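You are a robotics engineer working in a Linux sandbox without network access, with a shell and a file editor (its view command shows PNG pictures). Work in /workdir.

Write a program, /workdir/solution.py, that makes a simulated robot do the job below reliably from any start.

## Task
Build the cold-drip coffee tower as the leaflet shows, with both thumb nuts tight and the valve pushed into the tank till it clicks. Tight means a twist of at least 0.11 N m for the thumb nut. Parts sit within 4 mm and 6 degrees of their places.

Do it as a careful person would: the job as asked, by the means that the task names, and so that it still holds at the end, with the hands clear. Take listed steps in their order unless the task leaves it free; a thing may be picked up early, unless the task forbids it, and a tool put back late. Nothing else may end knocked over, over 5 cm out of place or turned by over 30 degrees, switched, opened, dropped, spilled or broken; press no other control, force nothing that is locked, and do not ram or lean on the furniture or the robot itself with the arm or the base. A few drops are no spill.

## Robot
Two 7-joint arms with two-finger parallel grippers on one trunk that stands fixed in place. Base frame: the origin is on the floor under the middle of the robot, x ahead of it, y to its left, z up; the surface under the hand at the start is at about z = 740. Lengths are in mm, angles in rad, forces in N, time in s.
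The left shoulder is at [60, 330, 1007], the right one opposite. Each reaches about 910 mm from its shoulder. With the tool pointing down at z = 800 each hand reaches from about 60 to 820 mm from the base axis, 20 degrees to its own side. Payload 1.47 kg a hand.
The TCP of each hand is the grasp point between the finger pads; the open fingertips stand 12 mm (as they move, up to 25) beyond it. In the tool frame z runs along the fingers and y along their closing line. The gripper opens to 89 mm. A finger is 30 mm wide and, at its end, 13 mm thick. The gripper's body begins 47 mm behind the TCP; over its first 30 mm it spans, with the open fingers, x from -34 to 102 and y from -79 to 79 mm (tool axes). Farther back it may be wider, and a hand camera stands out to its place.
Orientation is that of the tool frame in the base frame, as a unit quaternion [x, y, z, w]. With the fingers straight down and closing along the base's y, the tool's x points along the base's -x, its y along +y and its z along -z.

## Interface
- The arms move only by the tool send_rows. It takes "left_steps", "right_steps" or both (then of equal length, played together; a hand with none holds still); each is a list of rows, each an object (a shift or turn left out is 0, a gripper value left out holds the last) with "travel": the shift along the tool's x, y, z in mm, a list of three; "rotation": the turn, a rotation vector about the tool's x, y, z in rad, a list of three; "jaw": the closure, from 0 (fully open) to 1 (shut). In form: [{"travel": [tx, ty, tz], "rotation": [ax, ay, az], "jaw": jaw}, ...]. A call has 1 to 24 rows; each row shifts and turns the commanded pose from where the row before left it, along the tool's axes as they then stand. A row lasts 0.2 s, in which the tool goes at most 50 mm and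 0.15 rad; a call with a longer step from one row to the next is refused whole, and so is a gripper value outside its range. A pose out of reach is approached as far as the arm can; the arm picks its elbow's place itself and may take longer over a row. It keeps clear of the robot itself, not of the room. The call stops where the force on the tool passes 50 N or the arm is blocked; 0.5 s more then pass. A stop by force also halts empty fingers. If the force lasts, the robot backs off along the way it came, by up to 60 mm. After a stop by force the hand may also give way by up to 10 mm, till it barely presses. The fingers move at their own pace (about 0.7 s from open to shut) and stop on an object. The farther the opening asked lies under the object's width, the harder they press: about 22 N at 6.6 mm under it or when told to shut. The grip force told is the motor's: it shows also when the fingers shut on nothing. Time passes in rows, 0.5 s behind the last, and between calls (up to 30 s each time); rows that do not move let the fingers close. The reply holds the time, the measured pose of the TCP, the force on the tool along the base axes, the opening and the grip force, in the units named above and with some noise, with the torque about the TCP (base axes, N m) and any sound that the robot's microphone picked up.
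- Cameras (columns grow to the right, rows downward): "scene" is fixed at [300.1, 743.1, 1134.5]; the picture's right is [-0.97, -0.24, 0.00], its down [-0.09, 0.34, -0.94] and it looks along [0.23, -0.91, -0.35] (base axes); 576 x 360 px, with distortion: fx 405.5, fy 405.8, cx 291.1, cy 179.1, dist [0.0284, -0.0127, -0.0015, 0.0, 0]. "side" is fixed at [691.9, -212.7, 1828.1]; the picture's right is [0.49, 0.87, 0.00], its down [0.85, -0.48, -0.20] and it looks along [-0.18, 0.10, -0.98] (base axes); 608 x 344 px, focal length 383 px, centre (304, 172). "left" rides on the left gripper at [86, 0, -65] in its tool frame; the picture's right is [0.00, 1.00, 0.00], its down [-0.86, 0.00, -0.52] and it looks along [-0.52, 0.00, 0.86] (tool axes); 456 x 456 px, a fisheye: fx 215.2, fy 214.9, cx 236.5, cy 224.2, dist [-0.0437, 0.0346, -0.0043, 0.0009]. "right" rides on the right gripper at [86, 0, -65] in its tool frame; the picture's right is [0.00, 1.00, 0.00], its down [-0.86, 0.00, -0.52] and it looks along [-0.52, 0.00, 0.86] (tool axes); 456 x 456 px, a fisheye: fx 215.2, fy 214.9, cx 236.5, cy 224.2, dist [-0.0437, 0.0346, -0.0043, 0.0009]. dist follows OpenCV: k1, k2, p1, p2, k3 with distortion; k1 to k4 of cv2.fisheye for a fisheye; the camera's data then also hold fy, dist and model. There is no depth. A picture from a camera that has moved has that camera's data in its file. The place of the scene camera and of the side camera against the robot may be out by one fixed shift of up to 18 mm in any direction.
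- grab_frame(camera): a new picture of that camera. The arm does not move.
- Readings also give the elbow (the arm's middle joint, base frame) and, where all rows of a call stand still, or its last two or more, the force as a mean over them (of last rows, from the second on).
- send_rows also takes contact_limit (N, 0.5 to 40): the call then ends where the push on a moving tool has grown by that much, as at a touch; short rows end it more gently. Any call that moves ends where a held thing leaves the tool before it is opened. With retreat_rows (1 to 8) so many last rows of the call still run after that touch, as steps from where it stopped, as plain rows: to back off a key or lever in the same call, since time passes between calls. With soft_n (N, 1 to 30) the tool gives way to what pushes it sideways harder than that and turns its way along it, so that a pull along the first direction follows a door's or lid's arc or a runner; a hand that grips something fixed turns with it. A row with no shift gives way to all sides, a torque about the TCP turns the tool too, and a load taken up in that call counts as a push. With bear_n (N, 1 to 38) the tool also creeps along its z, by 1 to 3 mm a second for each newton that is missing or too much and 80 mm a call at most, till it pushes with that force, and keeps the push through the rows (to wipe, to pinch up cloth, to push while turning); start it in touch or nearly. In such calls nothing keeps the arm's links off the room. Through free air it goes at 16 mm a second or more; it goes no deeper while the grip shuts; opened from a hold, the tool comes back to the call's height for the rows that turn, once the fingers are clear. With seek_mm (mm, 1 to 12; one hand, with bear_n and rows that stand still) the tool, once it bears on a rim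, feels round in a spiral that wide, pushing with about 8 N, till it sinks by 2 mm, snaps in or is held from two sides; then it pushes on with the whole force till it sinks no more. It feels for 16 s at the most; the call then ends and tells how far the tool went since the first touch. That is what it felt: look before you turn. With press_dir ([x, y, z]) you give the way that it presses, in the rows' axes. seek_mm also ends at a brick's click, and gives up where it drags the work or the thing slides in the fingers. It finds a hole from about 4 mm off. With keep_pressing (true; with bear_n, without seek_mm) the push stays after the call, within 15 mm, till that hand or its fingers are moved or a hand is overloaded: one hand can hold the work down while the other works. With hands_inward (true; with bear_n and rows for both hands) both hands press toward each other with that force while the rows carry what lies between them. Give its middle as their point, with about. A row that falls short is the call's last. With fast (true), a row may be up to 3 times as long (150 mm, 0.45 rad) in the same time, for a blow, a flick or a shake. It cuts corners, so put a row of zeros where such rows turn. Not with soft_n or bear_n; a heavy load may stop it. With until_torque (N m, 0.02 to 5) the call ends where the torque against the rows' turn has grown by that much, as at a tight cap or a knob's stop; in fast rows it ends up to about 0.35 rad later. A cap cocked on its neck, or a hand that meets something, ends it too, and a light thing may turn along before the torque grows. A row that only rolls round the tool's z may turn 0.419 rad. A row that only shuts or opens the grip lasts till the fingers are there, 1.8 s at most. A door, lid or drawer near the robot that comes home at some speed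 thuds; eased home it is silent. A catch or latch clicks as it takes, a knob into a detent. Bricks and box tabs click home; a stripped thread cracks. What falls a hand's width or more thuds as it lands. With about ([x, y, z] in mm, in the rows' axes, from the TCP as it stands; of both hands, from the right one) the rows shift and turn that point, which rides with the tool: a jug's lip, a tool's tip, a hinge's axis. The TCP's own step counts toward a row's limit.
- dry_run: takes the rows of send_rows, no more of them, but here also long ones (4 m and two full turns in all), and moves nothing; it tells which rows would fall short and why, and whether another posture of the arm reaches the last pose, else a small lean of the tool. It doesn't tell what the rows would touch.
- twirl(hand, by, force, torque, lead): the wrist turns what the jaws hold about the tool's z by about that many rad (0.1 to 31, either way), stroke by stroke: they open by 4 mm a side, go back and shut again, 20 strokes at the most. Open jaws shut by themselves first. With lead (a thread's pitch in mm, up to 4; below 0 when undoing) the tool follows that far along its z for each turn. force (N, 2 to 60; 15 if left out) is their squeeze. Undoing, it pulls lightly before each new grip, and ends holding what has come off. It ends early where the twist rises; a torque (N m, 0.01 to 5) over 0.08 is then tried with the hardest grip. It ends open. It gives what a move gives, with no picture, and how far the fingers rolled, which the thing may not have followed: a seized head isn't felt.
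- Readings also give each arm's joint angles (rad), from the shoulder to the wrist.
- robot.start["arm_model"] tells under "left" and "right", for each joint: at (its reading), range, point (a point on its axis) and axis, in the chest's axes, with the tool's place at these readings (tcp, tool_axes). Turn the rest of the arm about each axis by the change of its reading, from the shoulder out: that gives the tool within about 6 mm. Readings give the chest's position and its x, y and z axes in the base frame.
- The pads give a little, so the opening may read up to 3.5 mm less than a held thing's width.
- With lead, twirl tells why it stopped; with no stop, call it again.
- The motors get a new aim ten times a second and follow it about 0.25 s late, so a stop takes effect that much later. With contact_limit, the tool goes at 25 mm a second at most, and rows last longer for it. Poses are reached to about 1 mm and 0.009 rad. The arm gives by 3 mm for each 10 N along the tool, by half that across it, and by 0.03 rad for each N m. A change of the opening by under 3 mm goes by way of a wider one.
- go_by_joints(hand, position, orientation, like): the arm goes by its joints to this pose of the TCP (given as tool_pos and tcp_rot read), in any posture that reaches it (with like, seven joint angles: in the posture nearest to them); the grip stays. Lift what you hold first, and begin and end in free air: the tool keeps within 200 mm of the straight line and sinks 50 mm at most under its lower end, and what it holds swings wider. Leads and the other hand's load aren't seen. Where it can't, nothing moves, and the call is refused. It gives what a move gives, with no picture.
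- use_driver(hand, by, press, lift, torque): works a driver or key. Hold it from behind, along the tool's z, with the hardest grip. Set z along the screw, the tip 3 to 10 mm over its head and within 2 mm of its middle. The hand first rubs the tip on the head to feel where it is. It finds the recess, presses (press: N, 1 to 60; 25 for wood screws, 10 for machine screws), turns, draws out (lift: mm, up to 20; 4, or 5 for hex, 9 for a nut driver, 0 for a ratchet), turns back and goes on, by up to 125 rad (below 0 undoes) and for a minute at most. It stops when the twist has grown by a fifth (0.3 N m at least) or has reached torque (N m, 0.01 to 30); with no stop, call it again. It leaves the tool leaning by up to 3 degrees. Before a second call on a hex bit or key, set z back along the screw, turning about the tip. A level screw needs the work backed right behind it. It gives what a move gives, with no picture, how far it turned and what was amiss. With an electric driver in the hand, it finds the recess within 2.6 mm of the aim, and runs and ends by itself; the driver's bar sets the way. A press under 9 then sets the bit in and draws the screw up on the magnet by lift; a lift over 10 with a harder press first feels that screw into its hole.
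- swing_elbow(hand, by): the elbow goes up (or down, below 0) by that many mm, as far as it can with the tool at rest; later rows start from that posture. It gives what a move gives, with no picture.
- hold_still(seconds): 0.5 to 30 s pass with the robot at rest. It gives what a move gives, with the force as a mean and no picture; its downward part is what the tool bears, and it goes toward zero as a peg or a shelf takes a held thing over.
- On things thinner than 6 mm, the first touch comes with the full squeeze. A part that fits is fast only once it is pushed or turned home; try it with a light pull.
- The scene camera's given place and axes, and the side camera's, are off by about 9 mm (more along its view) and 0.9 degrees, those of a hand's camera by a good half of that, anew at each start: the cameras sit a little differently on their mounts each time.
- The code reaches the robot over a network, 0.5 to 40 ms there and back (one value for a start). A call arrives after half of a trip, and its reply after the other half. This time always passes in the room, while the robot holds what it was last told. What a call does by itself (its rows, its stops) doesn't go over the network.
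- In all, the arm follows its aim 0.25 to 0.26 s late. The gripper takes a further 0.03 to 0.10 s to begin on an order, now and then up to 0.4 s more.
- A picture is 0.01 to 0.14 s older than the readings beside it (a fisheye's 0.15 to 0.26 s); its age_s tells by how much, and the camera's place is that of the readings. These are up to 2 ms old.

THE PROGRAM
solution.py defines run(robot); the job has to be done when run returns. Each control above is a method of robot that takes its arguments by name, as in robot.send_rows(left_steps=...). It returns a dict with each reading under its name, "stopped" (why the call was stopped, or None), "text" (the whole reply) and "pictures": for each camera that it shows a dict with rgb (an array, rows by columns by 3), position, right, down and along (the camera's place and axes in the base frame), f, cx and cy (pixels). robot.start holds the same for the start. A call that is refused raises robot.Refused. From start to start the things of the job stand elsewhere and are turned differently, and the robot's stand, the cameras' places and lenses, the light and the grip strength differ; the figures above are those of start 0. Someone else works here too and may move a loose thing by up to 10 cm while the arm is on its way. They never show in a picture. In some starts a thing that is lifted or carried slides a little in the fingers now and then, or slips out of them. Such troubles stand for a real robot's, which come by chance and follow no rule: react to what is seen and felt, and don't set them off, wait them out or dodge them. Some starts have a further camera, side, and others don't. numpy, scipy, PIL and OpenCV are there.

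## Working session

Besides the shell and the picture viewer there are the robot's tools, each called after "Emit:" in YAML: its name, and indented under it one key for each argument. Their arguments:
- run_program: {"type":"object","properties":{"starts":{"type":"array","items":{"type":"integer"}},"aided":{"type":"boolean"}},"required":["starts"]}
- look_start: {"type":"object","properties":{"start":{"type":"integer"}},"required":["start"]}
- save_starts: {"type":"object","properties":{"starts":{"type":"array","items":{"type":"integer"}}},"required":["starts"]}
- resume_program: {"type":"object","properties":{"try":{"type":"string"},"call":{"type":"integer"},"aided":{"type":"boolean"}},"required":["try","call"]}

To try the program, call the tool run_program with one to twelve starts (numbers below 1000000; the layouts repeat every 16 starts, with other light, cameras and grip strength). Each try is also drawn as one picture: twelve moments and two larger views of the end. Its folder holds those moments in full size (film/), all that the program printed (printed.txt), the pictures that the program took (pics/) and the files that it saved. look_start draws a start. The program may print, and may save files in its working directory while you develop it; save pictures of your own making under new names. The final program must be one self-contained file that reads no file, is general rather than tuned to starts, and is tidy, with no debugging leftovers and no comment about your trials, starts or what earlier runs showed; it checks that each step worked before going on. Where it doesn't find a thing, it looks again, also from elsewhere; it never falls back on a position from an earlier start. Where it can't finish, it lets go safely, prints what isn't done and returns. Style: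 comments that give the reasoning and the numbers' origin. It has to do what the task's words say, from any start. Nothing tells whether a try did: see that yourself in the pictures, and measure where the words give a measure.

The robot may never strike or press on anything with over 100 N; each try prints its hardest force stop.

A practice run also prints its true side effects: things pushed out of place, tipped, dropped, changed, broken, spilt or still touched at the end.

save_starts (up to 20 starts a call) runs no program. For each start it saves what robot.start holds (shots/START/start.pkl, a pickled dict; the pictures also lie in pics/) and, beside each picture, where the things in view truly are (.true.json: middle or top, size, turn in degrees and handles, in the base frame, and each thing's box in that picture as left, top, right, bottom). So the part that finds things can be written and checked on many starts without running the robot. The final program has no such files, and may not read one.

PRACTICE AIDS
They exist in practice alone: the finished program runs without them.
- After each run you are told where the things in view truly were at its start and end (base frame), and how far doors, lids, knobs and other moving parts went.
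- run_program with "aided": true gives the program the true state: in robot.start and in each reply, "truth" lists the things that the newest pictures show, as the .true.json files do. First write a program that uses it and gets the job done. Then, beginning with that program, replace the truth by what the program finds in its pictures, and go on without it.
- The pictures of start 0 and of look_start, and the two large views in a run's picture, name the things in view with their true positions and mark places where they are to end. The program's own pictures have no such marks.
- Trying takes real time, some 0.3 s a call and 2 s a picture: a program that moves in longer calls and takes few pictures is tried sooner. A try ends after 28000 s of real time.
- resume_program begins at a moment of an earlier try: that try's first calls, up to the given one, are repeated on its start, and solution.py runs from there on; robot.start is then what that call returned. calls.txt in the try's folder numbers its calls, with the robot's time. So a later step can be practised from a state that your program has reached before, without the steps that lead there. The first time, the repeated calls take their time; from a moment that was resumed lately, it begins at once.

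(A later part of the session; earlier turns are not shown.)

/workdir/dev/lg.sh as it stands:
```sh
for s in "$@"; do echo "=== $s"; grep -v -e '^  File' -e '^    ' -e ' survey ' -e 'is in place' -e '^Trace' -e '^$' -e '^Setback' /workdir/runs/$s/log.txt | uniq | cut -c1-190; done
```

Emit:
run_program:
  starts: [17,20,21,22,24,27,28,29,30,31,35,41]
  aided: true

```text
start 17: the program ran to its end; ended at 1960 s after 901 calls; force stops 0; side effects: none; picture: runs/023_start17/film.png
truly, at the start (base frame, mm): drip stand middle [588.0, -99.0, 864.0], turned -24.0 degrees; small carafe middle [745.0, -358.0, 785.0], turned -84.0 degrees; oak shelf middle [647.0, 182.0, 765.0], turned -93.0 degrees; grounds chamber middle [760.0, -208.0, 775.0], turned -164.0 degrees; filter disc middle [689.0, -483.0, 759.0], turned 34.0 degrees; drip spreader middle [584.0, -493.0, 748.0], turned -71.0 degrees; black shelf middle [742.0, 177.0, 765.0], turned -93.0 degrees; water tank middle [763.0, -13.0, 788.0], turned -172.0 degrees; tank lid middle [549.0, 358.0, 749.0], turned 75.0 degrees; thumb nut middle [517.0, 143.0, 757.0], turned 154.0 degrees; thumb nut middle [626.0, 338.0, 749.0], turned -91.0 degrees; drip valve middle [685.0, -395.0, 809.0], turned -90.0 degrees; shelf board middle [632.0, 183.0, 750.0], turned -93.0 degrees; glassware board middle [625.0, -335.0, 762.0], turned -90.0 degrees
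truly, at the end (base frame, mm): drip stand middle [588.0, -99.0, 864.0], turned -25.0 degrees; small carafe middle [589.0, -99.0, 799.0], turned -70.0 degrees; oak shelf middle [588.0, -100.0, 880.0], turned -25.0 degrees; grounds chamber middle [587.0, -101.0, 885.0], turned -77.0 degrees; filter disc middle [586.0, -102.0, 890.0], turned 133.0 degrees; drip spreader middle [587.0, -102.0, 921.0], turned -14.0 degrees; black shelf middle [587.0, -99.0, 970.0], turned -25.0 degrees; water tank middle [587.0, -98.0, 997.0], turned 156.0 degrees; tank lid middle [586.0, -98.0, 1047.0], turned 143.0 degrees; thumb nut middle [528.0, -72.0, 985.0], turned 119.0 degrees; thumb nut middle [648.0, -127.0, 985.0], turned 113.0 degrees; drip valve middle [587.0, -98.0, 1019.0], turned -123.0 degrees
Looking for the grounds chamber again.
Looking for the grounds chamber again.
Setback: the grounds chamber has left the fingers.
Looking for the grounds chamber again.
Looking for the black shelf again.
Looking for the black shelf again.
Setback: the filter disc has left the fingers.
Looking for the filter disc again.
Setback: the tank lid has left the fingers.
Looking for the tank lid again.
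Setback: the tank lid has left the fingers.
Looking for the tank lid again.
The tower is built.
sim 1960 real 1994 cpu 295

start 20: the program ran to its end; ended at 2627 s after 1600 calls; force stops 0; side effects: none; picture: runs/023_start20/film.png
truly, at the start (base frame, mm): drip stand middle [636.0, -65.0, 864.0], turned -4.0 degrees; small carafe middle [768.0, -344.0, 785.0], turned 74.0 degrees; oak shelf middle [651.0, 136.0, 765.0], turned -90.0 degrees; grounds chamber middle [668.0, -295.0, 783.0], turned 83.0 degrees; filter disc middle [620.0, -446.0, 767.0], turned -79.0 degrees; drip spreader middle [476.0, -391.0, 756.0], turned -27.0 degrees; black shelf middle [746.0, 135.0, 765.0], turned -90.0 degrees; water tank middle [731.0, -186.0, 788.0], turned -69.0 degrees; tank lid middle [551.0, 346.0, 749.0], turned 73.0 degrees; thumb nut middle [489.0, 156.0, 757.0], turned -47.0 degrees; thumb nut middle [578.0, 198.0, 757.0], turned 51.0 degrees; drip valve middle [687.0, -411.0, 809.0], turned -83.0 degrees; shelf board middle [636.0, 136.0, 750.0], turned -90.0 degrees; glassware board middle [620.0, -358.0, 762.0], turned -83.0 degrees
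truly, at the end (base frame, mm): drip stand middle [509.0, -145.0, 864.0], turned 41.0 degrees; small carafe middle [509.0, -145.0, 799.0], turned 110.0 degrees; oak shelf middle [510.0, -146.0, 880.0], turned -139.0 degrees; grounds chamber middle [510.0, -146.0, 885.0], turned 99.0 degrees; filter disc middle [511.0, -147.0, 890.0], turned -62.0 degrees; drip spreader middle [511.0, -147.0, 921.0], turned -15.0 degrees; black shelf middle [509.0, -145.0, 970.0], turned 41.0 degrees; water tank middle [510.0, -145.0, 997.0], turned -39.0 degrees; tank lid middle [510.0, -145.0, 1047.0], turned 118.0 degrees; thumb nut middle [460.0, -188.0, 985.0], turned -97.0 degrees; thumb nut middle [559.0, -101.0, 985.0], turned -43.0 degrees; drip valve middle [510.0, -145.0, 1019.0], turned -154.0 degrees
Setback: the stand is still too far off.
Setback: the carafe stops 18 mm above its place.
Setback: the thumb nut has left the fingers.
Looking for the thumb nut again.
Setback: the thumb nut stops 7 mm above its place.
Looking for the thumb nut again.
Setback: no arm could take the thumb nut from where it seemed to lie to its place.
Setback: the thumb nut stops 7 mm above its place.
Setback: the thumb nut has left the fingers.
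Looking for the thumb nut again.
The tower is built.
sim 2627 real 2712 cpu 360

start 21: the program ran to its end; ended at 1635 s after 858 calls; force stops 0; side effects: none; picture: runs/023_start21/film.png
truly, at the start (base frame, mm): drip stand middle [596.0, 14.0, 864.0], turned -23.0 degrees; small carafe middle [514.0, -428.0, 782.0], turned 162.0 degrees; oak shelf middle [640.0, 245.0, 765.0], turned -90.0 degrees; grounds chamber middle [595.0, -145.0, 775.0], turned -160.0 degrees; filter disc middle [705.0, -432.0, 759.0], turned 158.0 degrees; drip spreader middle [761.0, -318.0, 756.0], turned 3.0 degrees; black shelf middle [735.0, 245.0, 765.0], turned -90.0 degrees; water tank middle [619.0, -310.0, 796.0], turned -39.0 degrees; tank lid middle [467.0, 190.0, 756.0], turned 3.0 degrees; thumb nut middle [576.0, 283.0, 757.0], turned 153.0 degrees; thumb nut middle [455.0, 358.0, 753.0], turned -161.0 degrees; drip valve middle [685.0, -345.0, 809.0], turned -90.0 degrees; shelf board middle [625.0, 245.0, 750.0], turned -90.0 degrees; glassware board middle [625.0, -285.0, 762.0], turned -90.0 degrees; scrap tray middle [685.0, 560.0, 755.0], turned -90.0 degrees
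truly, at the end (base frame, mm): drip stand middle [557.0, 24.0, 864.0], turned -6.0 degrees; small carafe middle [557.0, 25.0, 799.0], turned -105.0 degrees; oak shelf middle [557.0, 25.0, 880.0], turned -6.0 degrees; grounds chamber middle [556.0, 25.0, 885.0], turned -133.0 degrees; filter disc middle [556.0, 26.0, 890.0], turned 155.0 degrees; drip spreader middle [557.0, 26.0, 921.0], turned -13.0 degrees; black shelf middle [558.0, 25.0, 970.0], turned -6.0 degrees; water tank middle [558.0, 25.0, 997.0], turned -14.0 degrees; tank lid middle [558.0, 26.0, 1047.0], turned -57.0 degrees; thumb nut middle [492.0, 31.0, 985.0], turned 106.0 degrees; thumb nut middle [623.0, 17.0, 985.0], turned 88.0 degrees; drip valve middle [558.0, 25.0, 1019.0], turned -90.0 degrees
Setback: the stand is still too far off.
The tower is built.
sim 1635 real 1793 cpu 194

start 22: the program ran to its end; ended at 1544 s after 807 calls; force stops 0; side effects: none; picture: runs/023_start22/film.png
truly, at the start (base frame, mm): drip stand middle [560.0, -203.0, 864.0], turned -19.0 degrees; small carafe middle [536.0, -591.0, 777.0], turned -50.0 degrees; oak shelf middle [532.0, 116.0, 765.0], turned -87.0 degrees; grounds chamber middle [456.0, -365.0, 783.0], turned 63.0 degrees; filter disc middle [594.0, -403.0, 767.0], turned 64.0 degrees; drip spreader middle [672.0, -415.0, 756.0], turned 89.0 degrees; black shelf middle [627.0, 120.0, 765.0], turned -87.0 degrees; water tank middle [503.0, -494.0, 796.0], turned -108.0 degrees; tank lid middle [430.0, 82.0, 756.0], turned -80.0 degrees; thumb nut middle [459.0, 152.0, 757.0], turned -166.0 degrees; thumb nut middle [342.0, 36.0, 752.0], turned -81.0 degrees; drip valve middle [585.0, -495.0, 809.0], turned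 -90.0 degrees; shelf board middle [517.0, 115.0, 750.0], turned -87.0 degrees; glassware board middle [525.0, -435.0, 762.0], turned -90.0 degrees
truly, at the end (base frame, mm): drip stand middle [560.0, -203.0, 864.0], turned -19.0 degrees; small carafe middle [560.0, -204.0, 799.0], turned -20.0 degrees; oak shelf middle [561.0, -204.0, 880.0], turned 161.0 degrees; grounds chamber middle [560.0, -203.0, 885.0], turned 108.0 degrees; filter disc middle [560.0, -202.0, 890.0], turned 116.0 degrees; drip spreader middle [560.0, -203.0, 921.0], turned 104.0 degrees; black shelf middle [560.0, -202.0, 970.0], turned 161.0 degrees; water tank middle [560.0, -202.0, 997.0], turned -93.0 degrees; tank lid middle [559.0, -203.0, 1047.0], turned 160.0 degrees; thumb nut middle [498.0, -182.0, 985.0], turned 90.0 degrees; thumb nut middle [623.0, -224.0, 985.0], turned -133.0 degrees; drip valve middle [560.0, -202.0, 1019.0], turned -45.0 degrees
The tower is built.
sim 1544 real 1757 cpu 216

start 24: the program ran to its end; ended at 1376 s after 632 calls; force stops 0; side effects: none; picture: runs/023_start24/film.png
truly, at the start (base frame, mm): drip stand middle [554.0, -79.0, 864.0], turned 0.0 degrees; small carafe middle [697.0, -373.0, 785.0], turned 138.0 degrees; oak shelf middle [592.0, 150.0, 765.0], turned -87.0 degrees; grounds chamber middle [571.0, -455.0, 783.0], turned 90.0 degrees; filter disc middle [442.0, -297.0, 767.0], turned 63.0 degrees; drip spreader middle [417.0, -459.0, 755.0], turned -169.0 degrees; black shelf middle [687.0, 155.0, 765.0], turned -87.0 degrees; water tank middle [693.0, -193.0, 788.0], turned 148.0 degrees; tank lid middle [550.0, 331.0, 749.0], turned 105.0 degrees; thumb nut middle [405.0, 222.0, 754.0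], turned -152.0 degrees; thumb nut middle [527.0, 179.0, 757.0], turned 103.0 degrees; drip valve middle [640.0, -411.0, 809.0], turned -88.0 degrees; shelf board middle [577.0, 149.0, 750.0], turned -87.0 degrees; glassware board middle [579.0, -353.0, 762.0], turned -88.0 degrees
truly, at the end (base frame, mm): drip stand middle [555.0, -80.0, 864.0], turned 0.0 degrees; small carafe middle [556.0, -79.0, 799.0], turned -162.0 degrees; oak shelf middle [555.0, -80.0, 880.0], turned -180.0 degrees; grounds chamber middle [555.0, -80.0, 885.0], turned 135.0 degrees; filter disc middle [556.0, -80.0, 890.0], turned 93.0 degrees; drip spreader middle [555.0, -80.0, 921.0], turned -21.0 degrees; black shelf middle [554.0, -80.0, 970.0], turned 0.0 degrees; water tank middle [553.0, -80.0, 997.0], turned -151.0 degrees; tank lid middle [553.0, -80.0, 1047.0], turned -180.0 degrees; thumb nut middle [489.0, -80.0, 985.0], turned 96.0 degrees; thumb nut middle [621.0, -80.0, 985.0], turned 64.0 degrees; drip valve middle [553.0, -80.0, 1019.0], turned -103.0 degrees
Looking for the tank lid again.
The tower is built.
sim 1376 real 1521 cpu 185

start 27: the program ran to its end; ended at 1338 s after 621 calls; force stops 0; side effects: none; picture: runs/023_start27/film.png
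truly, at the start (base frame, mm): drip stand middle [565.0, -227.0, 864.0], turned -83.0 degrees; small carafe middle [657.0, -656.0, 777.0], turned -160.0 degrees; oak shelf middle [640.0, 45.0, 765.0], turned -90.0 degrees; grounds chamber middle [697.0, -466.0, 783.0], turned 106.0 degrees; filter disc middle [639.0, -547.0, 767.0], turned 32.0 degrees; drip spreader middle [570.0, -604.0, 756.0], turned 148.0 degrees; black shelf middle [735.0, 45.0, 765.0], turned -90.0 degrees; water tank middle [703.0, -154.0, 788.0], turned 169.0 degrees; tank lid middle [466.0, 100.0, 756.0], turned 1.0 degrees; thumb nut middle [579.0, 67.0, 757.0], turned 85.0 degrees; thumb nut middle [556.0, 190.0, 749.0], turned -10.0 degrees; drip valve middle [685.0, -545.0, 809.0], turned -90.0 degrees; shelf board middle [625.0, 45.0, 750.0], turned -90.0 degrees; glassware board middle [625.0, -485.0, 762.0], turned -90.0 degrees
truly, at the end (base frame, mm): drip stand middle [565.0, -226.0, 864.0], turned -83.0 degrees; small carafe middle [566.0, -226.0, 799.0], turned -120.0 degrees; oak shelf middle [565.0, -227.0, 880.0], turned -83.0 degrees; grounds chamber middle [565.0, -227.0, 885.0], turned 91.0 degrees; filter disc middle [565.0, -226.0, 890.0], turned 123.0 degrees; drip spreader middle [566.0, -226.0, 921.0], turned -168.0 degrees; black shelf middle [566.0, -226.0, 970.0], turned -83.0 degrees; water tank middle [566.0, -226.0, 997.0], turned -176.0 degrees; tank lid middle [566.0, -226.0, 1047.0], turned -106.0 degrees; thumb nut middle [557.0, -161.0, 985.0], turned -6.0 degrees; thumb nut middle [573.0, -292.0, 985.0], turned -153.0 degrees; drip valve middle [566.0, -226.0, 1019.0], turned -45.0 degrees
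Setback: the fingers met something on their way in.
Looking for the carafe again.
The tower is built.
sim 1338 real 1476 cpu 171

start 28: the program ran to its end; ended at 1325 s after 591 calls; force stops 0; side effects: none; picture: runs/023_start28/film.png
truly, at the start (base frame, mm): drip stand middle [471.0, -57.0, 864.0], turned 179.0 degrees; small carafe middle [480.0, -304.0, 785.0], turned 101.0 degrees; oak shelf middle [549.0, 176.0, 765.0], turned -91.0 degrees; grounds chamber middle [743.0, -415.0, 764.0], turned -81.0 degrees; filter disc middle [512.0, -506.0, 759.0], turned -71.0 degrees; drip spreader middle [676.0, -322.0, 756.0], turned -110.0 degrees; black shelf middle [644.0, 174.0, 765.0], turned -91.0 degrees; water tank middle [623.0, -53.0, 788.0], turned -162.0 degrees; tank lid middle [364.0, 161.0, 754.0], turned -77.0 degrees; thumb nut middle [411.0, 334.0, 749.0], turned -18.0 degrees; thumb nut middle [414.0, 248.0, 757.0], turned 101.0 degrees; drip valve middle [585.0, -395.0, 809.0], turned -90.0 degrees; shelf board middle [534.0, 177.0, 750.0], turned -91.0 degrees; glassware board middle [525.0, -335.0, 762.0], turned -90.0 degrees
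truly, at the end (base frame, mm): drip stand middle [471.0, -57.0, 864.0], turned 178.0 degrees; small carafe middle [471.0, -56.0, 799.0], turned 131.0 degrees; oak shelf middle [471.0, -57.0, 880.0], turned -2.0 degrees; grounds chamber middle [471.0, -57.0, 885.0], turned -117.0 degrees; filter disc middle [472.0, -56.0, 890.0], turned 13.0 degrees; drip spreader middle [471.0, -56.0, 921.0], turned -125.0 degrees; black shelf middle [472.0, -57.0, 970.0], turned -2.0 degrees; water tank middle [472.0, -56.0, 997.0], turned 169.0 degrees; tank lid middle [472.0, -56.0, 1047.0], turned -162.0 degrees; thumb nut middle [405.0, -54.0, 985.0], turned -79.0 degrees; thumb nut middle [537.0, -59.0, 985.0], turned 51.0 degrees; drip valve middle [472.0, -56.0, 1019.0], turned -17.0 degrees
The tower is built.
sim 1325 real 1466 cpu 167

start 29: the program ran to its end; ended at 1276 s after 684 calls; force stops 0; side effects: none; picture: runs/023_start29/film.png
truly, at the start (base frame, mm): drip stand middle [587.0, -181.0, 864.0], turned 52.0 degrees; small carafe middle [627.0, -563.0, 783.0], turned -150.0 degrees; oak shelf middle [643.0, 84.0, 765.0], turned -91.0 degrees; grounds chamber middle [739.0, -154.0, 775.0], turned -138.0 degrees; filter disc middle [459.0, -380.0, 763.0], turned 132.0 degrees; drip spreader middle [549.0, -405.0, 756.0], turned -137.0 degrees; black shelf middle [738.0, 83.0, 765.0], turned -91.0 degrees; water tank middle [795.0, -472.0, 788.0], turned -41.0 degrees; tank lid middle [538.0, 102.0, 756.0], turned -173.0 degrees; thumb nut middle [693.0, 211.0, 754.0], turned -108.0 degrees; thumb nut middle [471.0, 241.0, 749.0], turned -173.0 degrees; drip valve middle [688.0, -493.0, 809.0], turned -92.0 degrees; shelf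 board middle [628.0, 85.0, 750.0], turned -91.0 degrees
truly, at the end (base frame, mm): drip stand middle [583.0, -160.0, 864.0], turned 37.0 degrees; small carafe middle [584.0, -159.0, 799.0], turned -147.0 degrees; oak shelf middle [584.0, -160.0, 880.0], turned 37.0 degrees; grounds chamber middle [584.0, -161.0, 885.0], turned 157.0 degrees; filter disc middle [585.0, -162.0, 890.0], turned 156.0 degrees; drip spreader middle [585.0, -162.0, 921.0], turned -169.0 degrees; black shelf middle [676.0, 84.0, 763.0], turned -91.0 degrees; water tank middle [795.0, -472.0, 788.0], turned -41.0 degrees; tank lid middle [538.0, 102.0, 756.0], turned -173.0 degrees; thumb nut middle [693.0, 211.0, 754.0], turned -108.0 degrees; thumb nut middle [471.0, 241.0, 749.0], turned -173.0 degrees; drip valve middle [688.0, -493.0, 809.0], turned -92.0 degrees; shelf board middle [628.0, 85.0, 750.0], turned -91.0 degrees; scrap tray middle [685.0, 410.0, 755.0], turned -90.0 degrees
Setback: the fingers met something on their way in.
Setback: the fingers met something on their way in.
Setback: the fingers met something on their way in.
Looking for the black shelf again.
Setback: the black shelf is nowhere to be seen.
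Looking for the black shelf again.
Looking for the black shelf again.
Setback: no arm could take the black shelf from where it seemed to lie to its place.
it seemed to lie to its place")
<run_path>.Setback: no arm could take the black shelf from where it seemed to lie to its place

During handling of the above exception, another exception occurred:

Traceback (most recent call last):
  File "solution.py", line 2152, in run
    else: b.build()
          ~~~~~~~^^
  File "solution.py", line 1690, in build
    self.persist(self.carry_out, step)
    ~~~~~~~~~~~~^^^^^^^^^^^^^^^^^^^^^^
  File "solution.py", line 1709, in persist
    print(f"Setback: {setback}.")
    ~~~~~^^^^^^^^^^^^^^^^^^^^^^^^
  File "solution.py", line 2140, in print
    if spy.bad>7: raise KeyError('dev guard')
                  ^^^^^^^^^^^^^^^^^^^^^^^^^^^
KeyError: 'dev guard'

start 30: the program ran to its end; ended at 1073 s after 548 calls; force stops 0; side effects: tower board a is still touched; picture: runs/023_start30/film.png
truly, at the start (base frame, mm): drip stand middle [561.0, -211.0, 864.0], turned -93.0 degrees; small carafe middle [477.0, -511.0, 785.0], turned 150.0 degrees; oak shelf middle [640.0, 45.0, 765.0], turned -90.0 degrees; grounds chamber middle [556.0, -367.0, 783.0], turned -31.0 degrees; filter disc middle [499.0, -671.0, 759.0], turned -100.0 degrees; drip spreader middle [620.0, -582.0, 756.0], turned -56.0 degrees; black shelf middle [735.0, 45.0, 765.0], turned -90.0 degrees; water tank middle [735.0, -299.0, 788.0], turned 111.0 degrees; tank lid middle [556.0, 32.0, 756.0], turned 43.0 degrees; thumb nut middle [495.0, 151.0, 757.0], turned -124.0 degrees; thumb nut middle [554.0, 179.0, 749.0], turned -98.0 degrees; drip valve middle [685.0, -545.0, 809.0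], turned -90.0 degrees; shelf board middle [625.0, 45.0, 750.0], turned -90.0 degrees
truly, at the end (base frame, mm): drip stand middle [562.0, -210.0, 864.0], turned -93.0 degrees; small carafe middle [563.0, -210.0, 799.0], turned -180.0 degrees; oak shelf middle [562.0, -209.0, 880.0], turned -93.0 degrees; grounds chamber middle [562.0, -208.0, 885.0], turned -2.0 degrees; filter disc middle [562.0, -207.0, 890.0], turned -89.0 degrees; drip spreader middle [562.0, -207.0, 921.0], turned 20.0 degrees; black shelf middle [562.0, -209.0, 970.0], turned -94.0 degrees; water tank middle [735.0, -299.0, 788.0], turned 111.0 degrees; tank lid middle [556.0, 32.0, 756.0], turned 43.0 degrees; thumb nut middle [565.0, -144.0, 985.0], turned -126.0 degrees; thumb nut middle [554.0, 179.0, 749.0], turned -98.0 degrees; drip valve middle [685.0, -545.0, 809.0], turned -90.0 degrees; shelf board middle [625.0, 45.0, 750.0], turned -90.0 degrees; scrap tray middle [685.0, 360.0, 755.0], turned -90.0 degrees; fresh cartridge middle [690.0, 568.0, 825.0], turned -90.0 degrees; water filter middle [685.0, 584.0, 828.0], turned -90.0 degrees
Setback: the fingers met something on their way in.
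Setback: the fingers met something on their way in.
Setback: the fingers met something on their way in.
Setback: the fingers met something on their way in.
Setback: the fingers met something on their way in.
Setback: the fingers met something on their way in.
Setback: the fingers met something on their way in.
Setback: the fingers met something on their way in.
n
    raise Setback("the fingers met something on their way in")
<run_path>.Setback: the fingers met something on their way in

During handling of the above exception, another exception occurred:

Traceback (most recent call last):
  File "solution.py", line 2152, in run
    else: b.build()
          ~~~~~~~^^
  File "solution.py", line 1690, in build
    self.persist(self.carry_out, step)
    ~~~~~~~~~~~~^^^^^^^^^^^^^^^^^^^^^^
  File "solution.py", line 1709, in persist
    print(f"Setback: {setback}.")
    ~~~~~^^^^^^^^^^^^^^^^^^^^^^^^
  File "solution.py", line 2140, in print
    if spy.bad>7: raise KeyError('dev guard')
                  ^^^^^^^^^^^^^^^^^^^^^^^^^^^
KeyError: 'dev guard'

start 31: the program ran to its end; ended at 1334 s after 599 calls; force stops 0; side effects: none; picture: runs/023_start31/film.png
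truly, at the start (base frame, mm): drip stand middle [525.0, -173.0, 864.0], turned 120.0 degrees; small carafe middle [580.0, -439.0, 785.0], turned -102.0 degrees; oak shelf middle [590.0, 95.0, 765.0], turned -90.0 degrees; grounds chamber middle [718.0, -219.0, 775.0], turned -74.0 degrees; filter disc middle [632.0, -570.0, 763.0], turned -16.0 degrees; drip spreader middle [495.0, -356.0, 756.0], turned -136.0 degrees; black shelf middle [685.0, 95.0, 765.0], turned -90.0 degrees; water tank middle [693.0, -129.0, 788.0], turned -15.0 degrees; tank lid middle [437.0, 61.0, 756.0], turned 42.0 degrees; thumb nut middle [592.0, 257.0, 749.0], turned -41.0 degrees; thumb nut middle [516.0, 93.0, 757.0], turned 59.0 degrees; drip valve middle [635.0, -495.0, 809.0], turned -90.0 degrees; glassware board middle [575.0, -435.0, 762.0], turned -90.0 degrees; shelf board middle [575.0, 95.0, 750.0], turned -90.0 degrees
truly, at the end (base frame, mm): drip stand middle [525.0, -172.0, 864.0], turned 120.0 degrees; small carafe middle [525.0, -172.0, 799.0], turned -117.0 degrees; oak shelf middle [525.0, -172.0, 880.0], turned -60.0 degrees; grounds chamber middle [526.0, -172.0, 885.0], turned -29.0 degrees; filter disc middle [526.0, -171.0, 890.0], turned 33.0 degrees; drip spreader middle [526.0, -172.0, 921.0], turned -76.0 degrees; black shelf middle [524.0, -171.0, 970.0], turned -59.0 degrees; water tank middle [525.0, -171.0, 997.0], turned -46.0 degrees; tank lid middle [525.0, -171.0, 1047.0], turned 11.0 degrees; thumb nut middle [558.0, -229.0, 985.0], turned -146.0 degrees; thumb nut middle [492.0, -115.0, 985.0], turned -35.0 degrees; drip valve middle [525.0, -171.0, 1019.0], turned 0.0 degrees
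The tower is built.
sim 1334 real 1479 cpu 176

start 35: the program ran to its end; ended at 1665 s after 803 calls; force stops 0; side effects: none; picture: runs/023_start35/film.png
truly, at the start (base frame, mm): drip stand middle [438.0, -105.0, 864.0], turned 59.0 degrees; small carafe middle [295.0, -305.0, 782.0], turned 127.0 degrees; oak shelf middle [494.0, 166.0, 765.0], turned -89.0 degrees; grounds chamber middle [602.0, -64.0, 775.0], turned -36.0 degrees; filter disc middle [427.0, -460.0, 767.0], turned 39.0 degrees; drip spreader middle [550.0, -511.0, 754.0], turned 25.0 degrees; black shelf middle [589.0, 167.0, 765.0], turned -89.0 degrees; water tank middle [548.0, -279.0, 796.0], turned 142.0 degrees; tank lid middle [315.0, 94.0, 755.0], turned 161.0 degrees; thumb nut middle [509.0, 303.0, 753.0], turned -169.0 degrees; thumb nut middle [399.0, 251.0, 757.0], turned -142.0 degrees; drip valve middle [535.0, -445.0, 809.0], turned -90.0 degrees; shelf board middle [479.0, 166.0, 750.0], turned -89.0 degrees; tower leaflet middle [762.0, -135.0, 873.0], turned -91.0 degrees; glassware board middle [475.0, -385.0, 762.0], turned -90.0 degrees; scrap tray middle [535.0, 460.0, 755.0], turned -90.0 degrees
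truly, at the end (base frame, mm): drip stand middle [433.0, -111.0, 864.0], turned 68.0 degrees; small carafe middle [433.0, -110.0, 799.0], turned -160.0 degrees; oak shelf middle [433.0, -112.0, 880.0], turned -112.0 degrees; grounds chamber middle [433.0, -113.0, 885.0], turned -24.0 degrees; filter disc middle [432.0, -112.0, 890.0], turned 135.0 degrees; drip spreader middle [432.0, -112.0, 921.0], turned 67.0 degrees; black shelf middle [432.0, -112.0, 970.0], turned -111.0 degrees; water tank middle [548.0, -279.0, 796.0], turned 142.0 degrees; tank lid middle [315.0, 94.0, 755.0], turned 161.0 degrees; thumb nut middle [451.0, 200.0, 761.0], turned 152.0 degrees; thumb nut middle [458.0, -50.0, 985.0], turned -161.0 degrees; drip valve middle [535.0, -445.0, 809.0], turned -90.0 degrees; shelf board middle [479.0, 166.0, 750.0], turned -89.0 degrees; scrap tray middle [535.0, 460.0, 755.0], turned -90.0 degrees; fresh cartridge middle [540.0, 668.0, 825.0], turned -90.0 degrees
Setback: the thumb nut has left the fingers.
Looking for the thumb nut again.
Setback: the fingers shut to 29 mm, which is not the thumb nut's width.
Setback: the thumb nut has left the fingers.
Looking for the thumb nut again.
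Setback: the thumb nut stops 5 mm above its place.
Setback: the right arm was stopped on its way: stopped in row 9 (right hand): the arm was blocked (forearm on something outside); the commanded pose is now the measured one.
Setback: the right arm was stopped on its way: stopped in row 9 (right hand): the arm was blocked (forearm on something outside); the commanded pose is now the measured one.
Looking for the thumb nut again.
Setback: no arm could take the thumb nut from where it seemed to lie to its place.
Looking for the thumb nut again.
Setback: no arm could take the thumb nut from where it seemed to lie to its place.
Looking for the thumb nut again.
olution.py", line 1747, in mount
    arm, stop = self.take(part, self.seat_of(step, step.release))
                ~~~~~~~~~^^^^^^^^^^^^^^^^^^^^^^^^^^^^^^^^^^^^^^^^
  File "solution.py", line 1760, in take
    self.find_again(part)
    ~~~~~~~~~~~~~~~^^^^^^
  File "solution.py", line 2090, in find_again
    try: super().find_again(thing,views)
         ~~~~~~~~~~~~~~~~~~^^^^^^^^^^^^^
  File "solution.py", line 1627, in find_again
    print(f"Looking for the {thing.kind.name} again.")
    ~~~~~^^^^^^^^^^^^^^^^^^^^^^^^^^^^^^^^^^^^^^^^^^^^^
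  File "solution.py", line 2140, in print
    if spy.bad>7: raise KeyError('dev guard')
                  ^^^^^^^^^^^^^^^^^^^^^^^^^^^
KeyError: 'dev guard'

start 41: the program ran to its end; ended at 1460 s after 653 calls; force stops 0; side effects: none; picture: runs/023_start41/film.png
truly, at the start (base frame, mm): drip stand middle [508.0, -64.0, 864.0], turned 8.0 degrees; small carafe middle [432.0, -316.0, 785.0], turned 27.0 degrees; oak shelf middle [590.0, 145.0, 765.0], turned -90.0 degrees; grounds chamber middle [664.0, -241.0, 775.0], turned 175.0 degrees; filter disc middle [449.0, -564.0, 759.0], turned 125.0 degrees; drip spreader middle [538.0, -448.0, 756.0], turned 24.0 degrees; black shelf middle [685.0, 145.0, 765.0], turned -90.0 degrees; water tank middle [569.0, -181.0, 788.0], turned 97.0 degrees; tank lid middle [488.0, 304.0, 749.0], turned 22.0 degrees; thumb nut middle [428.0, 160.0, 757.0], turned 85.0 degrees; thumb nut middle [485.0, 184.0, 757.0], turned 39.0 degrees; drip valve middle [635.0, -445.0, 809.0], turned -90.0 degrees; shelf board middle [575.0, 145.0, 750.0], turned -90.0 degrees; glassware board middle [575.0, -385.0, 762.0], turned -90.0 degrees
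truly, at the end (base frame, mm): drip stand middle [507.0, -63.0, 864.0], turned 9.0 degrees; small carafe middle [508.0, -62.0, 799.0], turned 58.0 degrees; oak shelf middle [508.0, -63.0, 880.0], turned -171.0 degrees; grounds chamber middle [509.0, -62.0, 885.0], turned 177.0 degrees; filter disc middle [509.0, -62.0, 890.0], turned -175.0 degrees; drip spreader middle [510.0, -62.0, 921.0], turned 55.0 degrees; black shelf middle [507.0, -63.0, 970.0], turned -171.0 degrees; water tank middle [508.0, -63.0, 997.0], turned 82.0 degrees; tank lid middle [508.0, -64.0, 1047.0], turned -54.0 degrees; thumb nut middle [442.0, -73.0, 985.0], turned 39.0 degrees; thumb nut middle [572.0, -52.0, 985.0], turned -45.0 degrees; drip valve middle [508.0, -63.0, 1019.0], turned -45.0 degrees
Setback: the thumb nut has left the fingers.
Looking for the thumb nut again.
The tower is built.
sim 1460 real 1624 cpu 224
```

```bash
cd /workdir; bash dev/lg.sh 023_start29 | sed -n '/== black shelf/,$p' | head -40; bash dev/lg.sh 023_start30 | sed -n '/== black shelf/,$p' | head -40
```

```text
334 569 == black shelf
343 587   confirm True 3 [(0.55, 0)] err [ 0.  -0.2  0.5] tilt 0/0 yaw 0.0
343 587   grasp right slant -15 roll -11 hold [-21.5   2.5  18.7] cost -5.4 [0.6 0.9 0.  1.2 0.1 0.7 2.1]
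346 593 ## Setback: the fingers met something on their way in.
348 595 == black shelf
357 608   confirm True 3 [(0.55, 0)] err [ 0.  -0.1  0.5] tilt 0/0 yaw 0.0
357 608   grasp right slant -15 roll -11 hold [-21.5   2.5  18.7] cost -5.5 [0.6 1.  0.  1.1 0.2 0.8 2. ]
360 614 ## Setback: the fingers met something on their way in.
362 617 == black shelf
371 629   confirm True 3 [(0.53, 0)] err [-0.1 -0.5  0.5] tilt 0/0 yaw -0.5
371 629   grasp right slant -15 roll -11 hold [-21.5   2.5  18.7] cost -7.7 [ 0.6  0.9 -0.   1.2  0.2  0.7  2. ]
374 635 ## Setback: the fingers met something on their way in.
376 637 == black shelf
385 652   confirm False 3 [(0.19, 0), (0.21, 0), (0.24, 11), (0.23, 33)] err [ 29.9  -1.5 -11.5] tilt 0/90 yaw -1.5
385 652 ## Looking for the black shelf again.
419 722     adopt
452 778     adopt
459 798     adopt
493 881     astray right [-0.38  0.69  0.83  0.96 -0.5   1.66  0.71] [ 0.06  0.57 -0.01  0.99  0.01  1.58  0.48] 1.4
496 885     astray right [-0.86  0.51  1.23  1.53 -0.43  1.19 -0.24] [ 0.06  0.24  0.02  1.54  0.14  1.14 -0.59] 2.4
499 888     astray right [-0.3   0.66  1.11  1.18 -0.8   1.77 -1.02] [ 0.35  0.43  0.01  1.22 -0.26  1.57 -1.3 ] 1.2
503 895     adopt
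521 922 ## Setback: the black shelf is nowhere to be seen.
523 930 == black shelf
526 939     adopt
544 970     adopt
566 1005     astray right [-1.29 -0.82  0.38  2.17  0.28  1.75 -2.03] [-0.35 -0.74 -0.14  2.18 -0.09  1.69 -1.51] 1.8
587 1043     adopt
590 1054     adopt
616 1124     adopt
665 1204   confirm False 3 [(0.2, 3)] err [53.6  0.6 -9.5] tilt 0/160 yaw 0.1
665 1204 ## Looking for the black shelf again.
673 1231   found again black shelf [676.  86. 762.] err [ 0.3  1.6 -0.7] tilt 21/160 yaw -0.1
673 1231 ## Looking for the black shelf again.
684 1276   found again black shelf [674.  85. 754.] err [-1.6  1.  -9.5] tilt 0/160 yaw 0.2
684 1276 ## Setback: no arm could take the black shelf from where it seemed to lie to its place.
684 1276 Traceback (most recent call last):
<run_path>.Setback: no arm could take the black shelf from where it seemed to lie to its place
During handling of the above exception, another exception occurred:
KeyError: 'dev guard'
315 555 == black shelf
325 580   confirm True 3 [(0.35, 0), (0.37, 1), (0.39, 1)] err [-0.2  1.   0.5] tilt 0/0 yaw -0.1
325 580   grasp left slant -0 roll 0 hold [64.   0.  22.7] cost -7.1 [ 0.3  1.1  0.1  0.8 -0.1  1.3 -0.4]
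330 590   held gap 57.7
330 590   set down [538.8 240.  740. ]
333 597   grip change [0. 0. 0.] [0. 0. 0.] c 0.37 err [-0.8 -0.4  0.2] tilt 0/0 yaw -0.1 | prior err [-0.8 -0.4  0.2] tilt 0/0 yaw -0.1
335 600   let go: off plan [ 0.  -0.1 -0.2] pokes [-0.2]
349 626   confirm True 3 [(0.42, 0)] err [0.  0.5 0.5] tilt 0/0 yaw 0.0
349 626   grasp right slant -0 roll 0 hold [-64.    0.   22.7] cost -7.7 [ 0.6  1.1  0.5  1.  -0.5  1.2 -2.9]
354 636   held gap 57.7
364 655   grip change [0. 0. 0.] [0. 0. 0.] c 0.48 err [-0.1  0.  -0.1] tilt 0/0 yaw 0.5 | prior err [-0.1  0.  -0.1] tilt 0/0 yaw 0.5
364 655   tower True 3  c 0.41 err [ 0.1 -0.6 -0. ] tilt 0/0 yaw -0.4 | host err [ 0.1 -0.6 -0. ] tilt 0/0 yaw -0.4
367 663   let go: off plan [0.1 0.6 0. ] pokes [225.1]
378 675   tower True 3  c 0.39 err [ 0.3 -0.8 -0. ] tilt 0/0 yaw -0.2 | host err [ 0.3 -0.8 -0. ] tilt 0/0 yaw -0.2
378 675   seat [0.43 0.  ] err [ 0.4 -1.   0.1] tilt 0/0 yaw 0.1 z 224.6 cpu 120
378 675 == thumb nut
387 691   confirm True 3 [(0.43, 0)] err [ 0.1 -0.6  0.1] tilt 0/0
387 691   grasp right slant -0 roll 0 hold [-0.   0.  26.4] cost -10.7 [ 0.5  0.7  0.4  1.6 -0.3  0.9 -0.8]
392 699   held gap 24.3
402 716   grip change [0. 0. 0.] [0. 0. 0.] c 0.30 err [-0.1 -0.7 -0.2] tilt 0/0 | prior err [-0.1 -0.7 -0.2] tilt 0/0
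402 716   tower True 3  c 0.37 err [ 0.1 -0.7 -0. ] tilt 0/0 yaw -0.3 | host err [ 0.1 -0.7 -0. ] tilt 0/0 yaw -0.3
406 727   felt grip [0. 0. 0.] [247.9]
409 731   let go: off plan [0.4 0.2 0.1] pokes [241.8]
420 743   tower True 3  c 0.47 err [ 0.2 -0.5 -0. ] tilt 0/0 yaw -0.3 | host err [ 0.2 -0.5 -0. ] tilt 0/0 yaw -0.3
420 743   seat [0.4  0.46 0.41] err [ 0.5 -0.8  0.4] tilt 1/0 z 242.3 cpu 130
420 743 == tighten
424 800     twirl fingers rolled: 14.992
426 859     twirl fingers rolled: 14.992
428 896     twirl fingers rolled: 7.959
428 896     twirl stopped: the twist at the wrist rose to the torque asked for
438 907   tower True 3  c 0.40 err [-1.2 -0.7 -0. ] tilt 0/0 yaw -0.4 | host err [-1.2 -0.7 -0. ] tilt 0/0 yaw -0.4
438 907   seat [0.5  0.38 0.23] err [-0.1 -1.1  0.3] tilt 0/0 z 236.2 cpu 132
438 907   nut err [-0.1 -1.1  0.3] tilt 0/0 z 236.2
438 907 == thumb nut
447 923   confirm True 3 [(0.42, 0), (0.35, 89)] err [ 0.4 -0.4  0.1] tilt 0/0
447 923   grasp right slant -0 roll 0 hold [-0.   0.  26.4] cost -4.1 [ 0.5  1.   0.5  1.1 -0.4  1.1 -1.4]
450 930 ## Setback: the fingers met something on their way in.
452 932 == thumb nut
461 943   confirm True 3 [(0.41, 0)] err [ 0.5 -0.5  0.1] tilt 0/0
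461 943   grasp right slant -0 roll 0 hold [-0.   0.  26.4] cost -4.1 [ 0.5  1.   0.5  1.1 -0.4  1.1 -1.4]
```

```bash
cd /workdir; bash dev/lg.sh 023_start35 | sed -n '/== thumb nut/,$p' | grep -v 'twirl fing'| head -70
```

```text
343 640 == thumb nut
353 663   confirm True 3 [(0.46, 0)] err [-0.3  0.8  0.1] tilt 0/0
353 663   grasp left slant -0 roll 0 hold [-0.   0.  26.4] cost -10.8 [ 0.2 -0.2 -0.1  2.7 -0.   0.6 -2. ]
358 671 ## Setback: the thumb nut has left the fingers.
359 672     send_rows stopped in row 1 (left hand): the held thing left the tool; the commanded pose is now the measured one
360 674 ## Looking for the thumb nut again.
379 706   found again thumb nut [396. 253. 757.] err [0.4 0.6 0.1] tilt 0/0
379 706 == thumb nut
390 730   confirm True 3 [(0.3, 20), (0.35, 93)] err [ 0.7 -0.2 -0.8] tilt 20/90
390 730   grasp right slant -0 roll 0 hold [-5.   0.  26.4] cost -7.2 [ 0.8  0.7  0.2  1.6 -0.2  0.4  0.6]
395 738 ## Setback: the fingers shut to 29 mm, which is not the thumb nut's width.
397 741 == thumb nut
408 762   confirm True 3 [(0.33, 0), (0.44, 90)] err [-0.8  1.4  0.1] tilt 90/90
417 803   confirm True 3 [(0.35, 0), (0.55, 89)] err [-1.   2.4 -0.1] tilt 89/90
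417 803   grasp left slant -60 roll 0 hold [-16.6   0.   21. ] cost -10.2 [-0.5  0.1  0.1  2.5  0.7  0.8 -2.3]
422 811   held gap 24.6
423 816     send_rows stopped in row 14 (left hand): the held thing left the tool; the commanded pose is now the measured one
423 816     astray left [ 0.23  0.07  0.44  2.14 -0.6   1.13 -1.42] [ 1.19  0.26 -0.05  1.78 -1.05  1.41 -1.13] 303.3
423 816 ## Setback: the thumb nut has left the fingers.
425 818 ## Looking for the thumb nut again.
444 848   found again thumb nut [452. 200. 760.] err [-0.9 -1.2 -0.6] tilt 93/90
444 848 == thumb nut
454 870   confirm True 3 [(0.39, 0), (0.31, 89)] err [ 1.2 -0.9  0.1] tilt 0/0
454 870   grasp right slant -0 roll 0 hold [-0.   0.  26.4] cost -10.8 [ 0.9  0.7  0.2  1.4 -0.2  1.   0.3]
459 879   held gap 24.9
469 895   grip change [0. 0. 0.] [0. 0. 0.] c 0.33 err [ 0.1  0.  -0.4] tilt 0/0 | prior err [ 0.1  0.  -0.4] tilt 0/0
469 895   tower True 3  c 0.39 err [-0.4 -0.2 -0. ] tilt 0/0 yaw -0.1 | host err [-0.4 -0.2 -0. ] tilt 0/0 yaw -0.1
473 902   felt grip [0. 0. 0.] [248.0]
476 906   let go: off plan [0.5 0.8 0.4] pokes [242.1]
487 918   tower True 3  c 0.44 err [ 0.  -0.6 -0. ] tilt 0/0 yaw -0.3 | host err [ 0.  -0.6 -0. ] tilt 0/0 yaw -0.3
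487 918   seat [0.41 0.47 0.36] err [ 0.4 -1.4 -0. ] tilt 1/0 z 241.9 cpu 187
487 918 == tighten
495 1081     twirl stopped: the twist at the wrist rose to the torque asked for
505 1092   tower True 3  c 0.44 err [-0.2 -1.1 -0. ] tilt 0/0 yaw -0.2 | host err [-0.2 -1.1 -0. ] tilt 0/0 yaw -0.2
505 1092   seat [0.5  0.42 0.26] err [-0.1 -1.7  0.2] tilt 1/0 z 236.1 cpu 190
505 1092   nut err [-0.1 -1.7  0.2] tilt 1/0 z 236.1
505 1092 == thumb nut
516 1140   confirm True 3 [(0.37, 0), (0.47, 90)] err [-1.5 -2.3 -1. ] tilt 92/90
516 1140   grasp left slant -30 roll 0 hold [-17.5   0.   24.1] cost -4.8 [ 0.2  0.6  1.   2.3 -1.2  1.8  2.9]
521 1150   held gap 24.8
523 1160     astray left [-0.47  0.53  1.52  1.91 -0.33  0.77  2.68] [0.84 0.09 0.01 1.9  0.47 0.81 2.15] 1.3
531 1168   grip change [0. 0. 0.] [0. 0. 0.] c 0.27 err [-0.2 -0.9  2.7] tilt 0/178 | prior err [-0.2 -0.9  2.7] tilt 0/178
531 1168   tower True 3  c 0.47 err [ 0.2  0.4 -0. ] tilt 0/0 yaw 0.0 | host err [ 0.2  0.4 -0. ] tilt 0/0 yaw 0.0
532 1174     astray left [-0.47  0.52  1.52  1.92 -0.31  0.76  2.67] [0.84 0.08 0.01 1.9  0.48 0.81 2.14] 1.5
535 1178   felt grip [-1.6 -0.   4.4] [251.0]
536 1182     astray left [-0.5   0.5   1.53  1.92 -0.27  0.77  2.64] [0.83 0.07 0.   1.9  0.48 0.82 2.14] 1.3
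708 1344 ## Setback: the thumb nut stops 5 mm above its place.
708 1344   set down [419.8 165.  748. ]
712 1353   grip change [0. 0. 0.] [0. 0. 0.] c 0.09 err [ 0.   0.3 -4.4] tilt 92/89 | prior err [ 0.   0.3 -4.4] tilt 92/89
714 1358   let go: off plan [ 0.3  0.8 -2.6] pokes [247.9, 250.5, 247.7, 251.5, 247.7, 250.6, 247.5, 251.4, 248.0, 250.7, 247.6, 250.5, 247.7, 250.7, 247.7, 250.2, 247.8, 250.4, 247.5, 250.6
717 1362 == thumb nut
721 1406     send_rows stopped in row 9 (right hand): the arm was blocked (forearm on something outside); the commanded pose is now the measured one
721 1406     astray right [ 1.18  0.35 -0.47  2.36 -0.52 -0.64  0.29] [ 0.79  0.79  0.01  2.24 -0.29 -0.98  0.03] 148.2
721 1406 ## Setback: the right arm was stopped on its way: stopped in row 9 (right hand): the arm was blocked (forearm on something outside); the commanded pose is now the measured one.
723 1407 == thumb nut
724 1440     send_rows stopped in row 9 (right hand): the arm was blocked (forearm on something outside); the commanded pose is now the measured one
724 1440     astray right [ 1.09  0.78 -0.35  2.24 -0.39 -1.01  0.33] [ 0.79  0.79  0.01  2.24 -0.29 -0.98  0.03] 17.2
724 1440 ## Setback: the right arm was stopped on its way: stopped in row 9 (right hand): the arm was blocked (forearm on something outside); the commanded pose is now the measured one.
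726 1441 == thumb nut
735 1482   confirm True 3 [(0.34, 0), (0.51, 91)] err [ 0.3 -0.8 -0.4] tilt 91/90
735 1482 ## Looking for the thumb nut again.
737 1518     astray right [ 0.52 -0.97 -0.52  2.14 -0.45  1.87 -0.98] [-0.35 -0.74 -0.14  2.18 -0.09  1.69 -1.51] 3.1
739 1525     astray left [-0.88 -0.56  1.08  2.45  0.57  1.06  2.3 ] [ 0.21 -0.26  0.07  2.48  0.02  0.92  2.73] 2.1
756 1546   found again thumb nut [451. 199. 757.] err [-0.2 -1.  -3.9] tilt 0/90
756 1546 ## Setback: no arm could take the thumb nut from where it seemed to lie to its place.
758 1549 == thumb nut
768 1570   confirm True 3 [(0.34, 0), (0.42, 91)] err [-0.6 -1.6 -0.8] tilt 91/90
768 1570 ## Looking for the thumb nut again.
771 1609     adopt
774 1618     adopt
```

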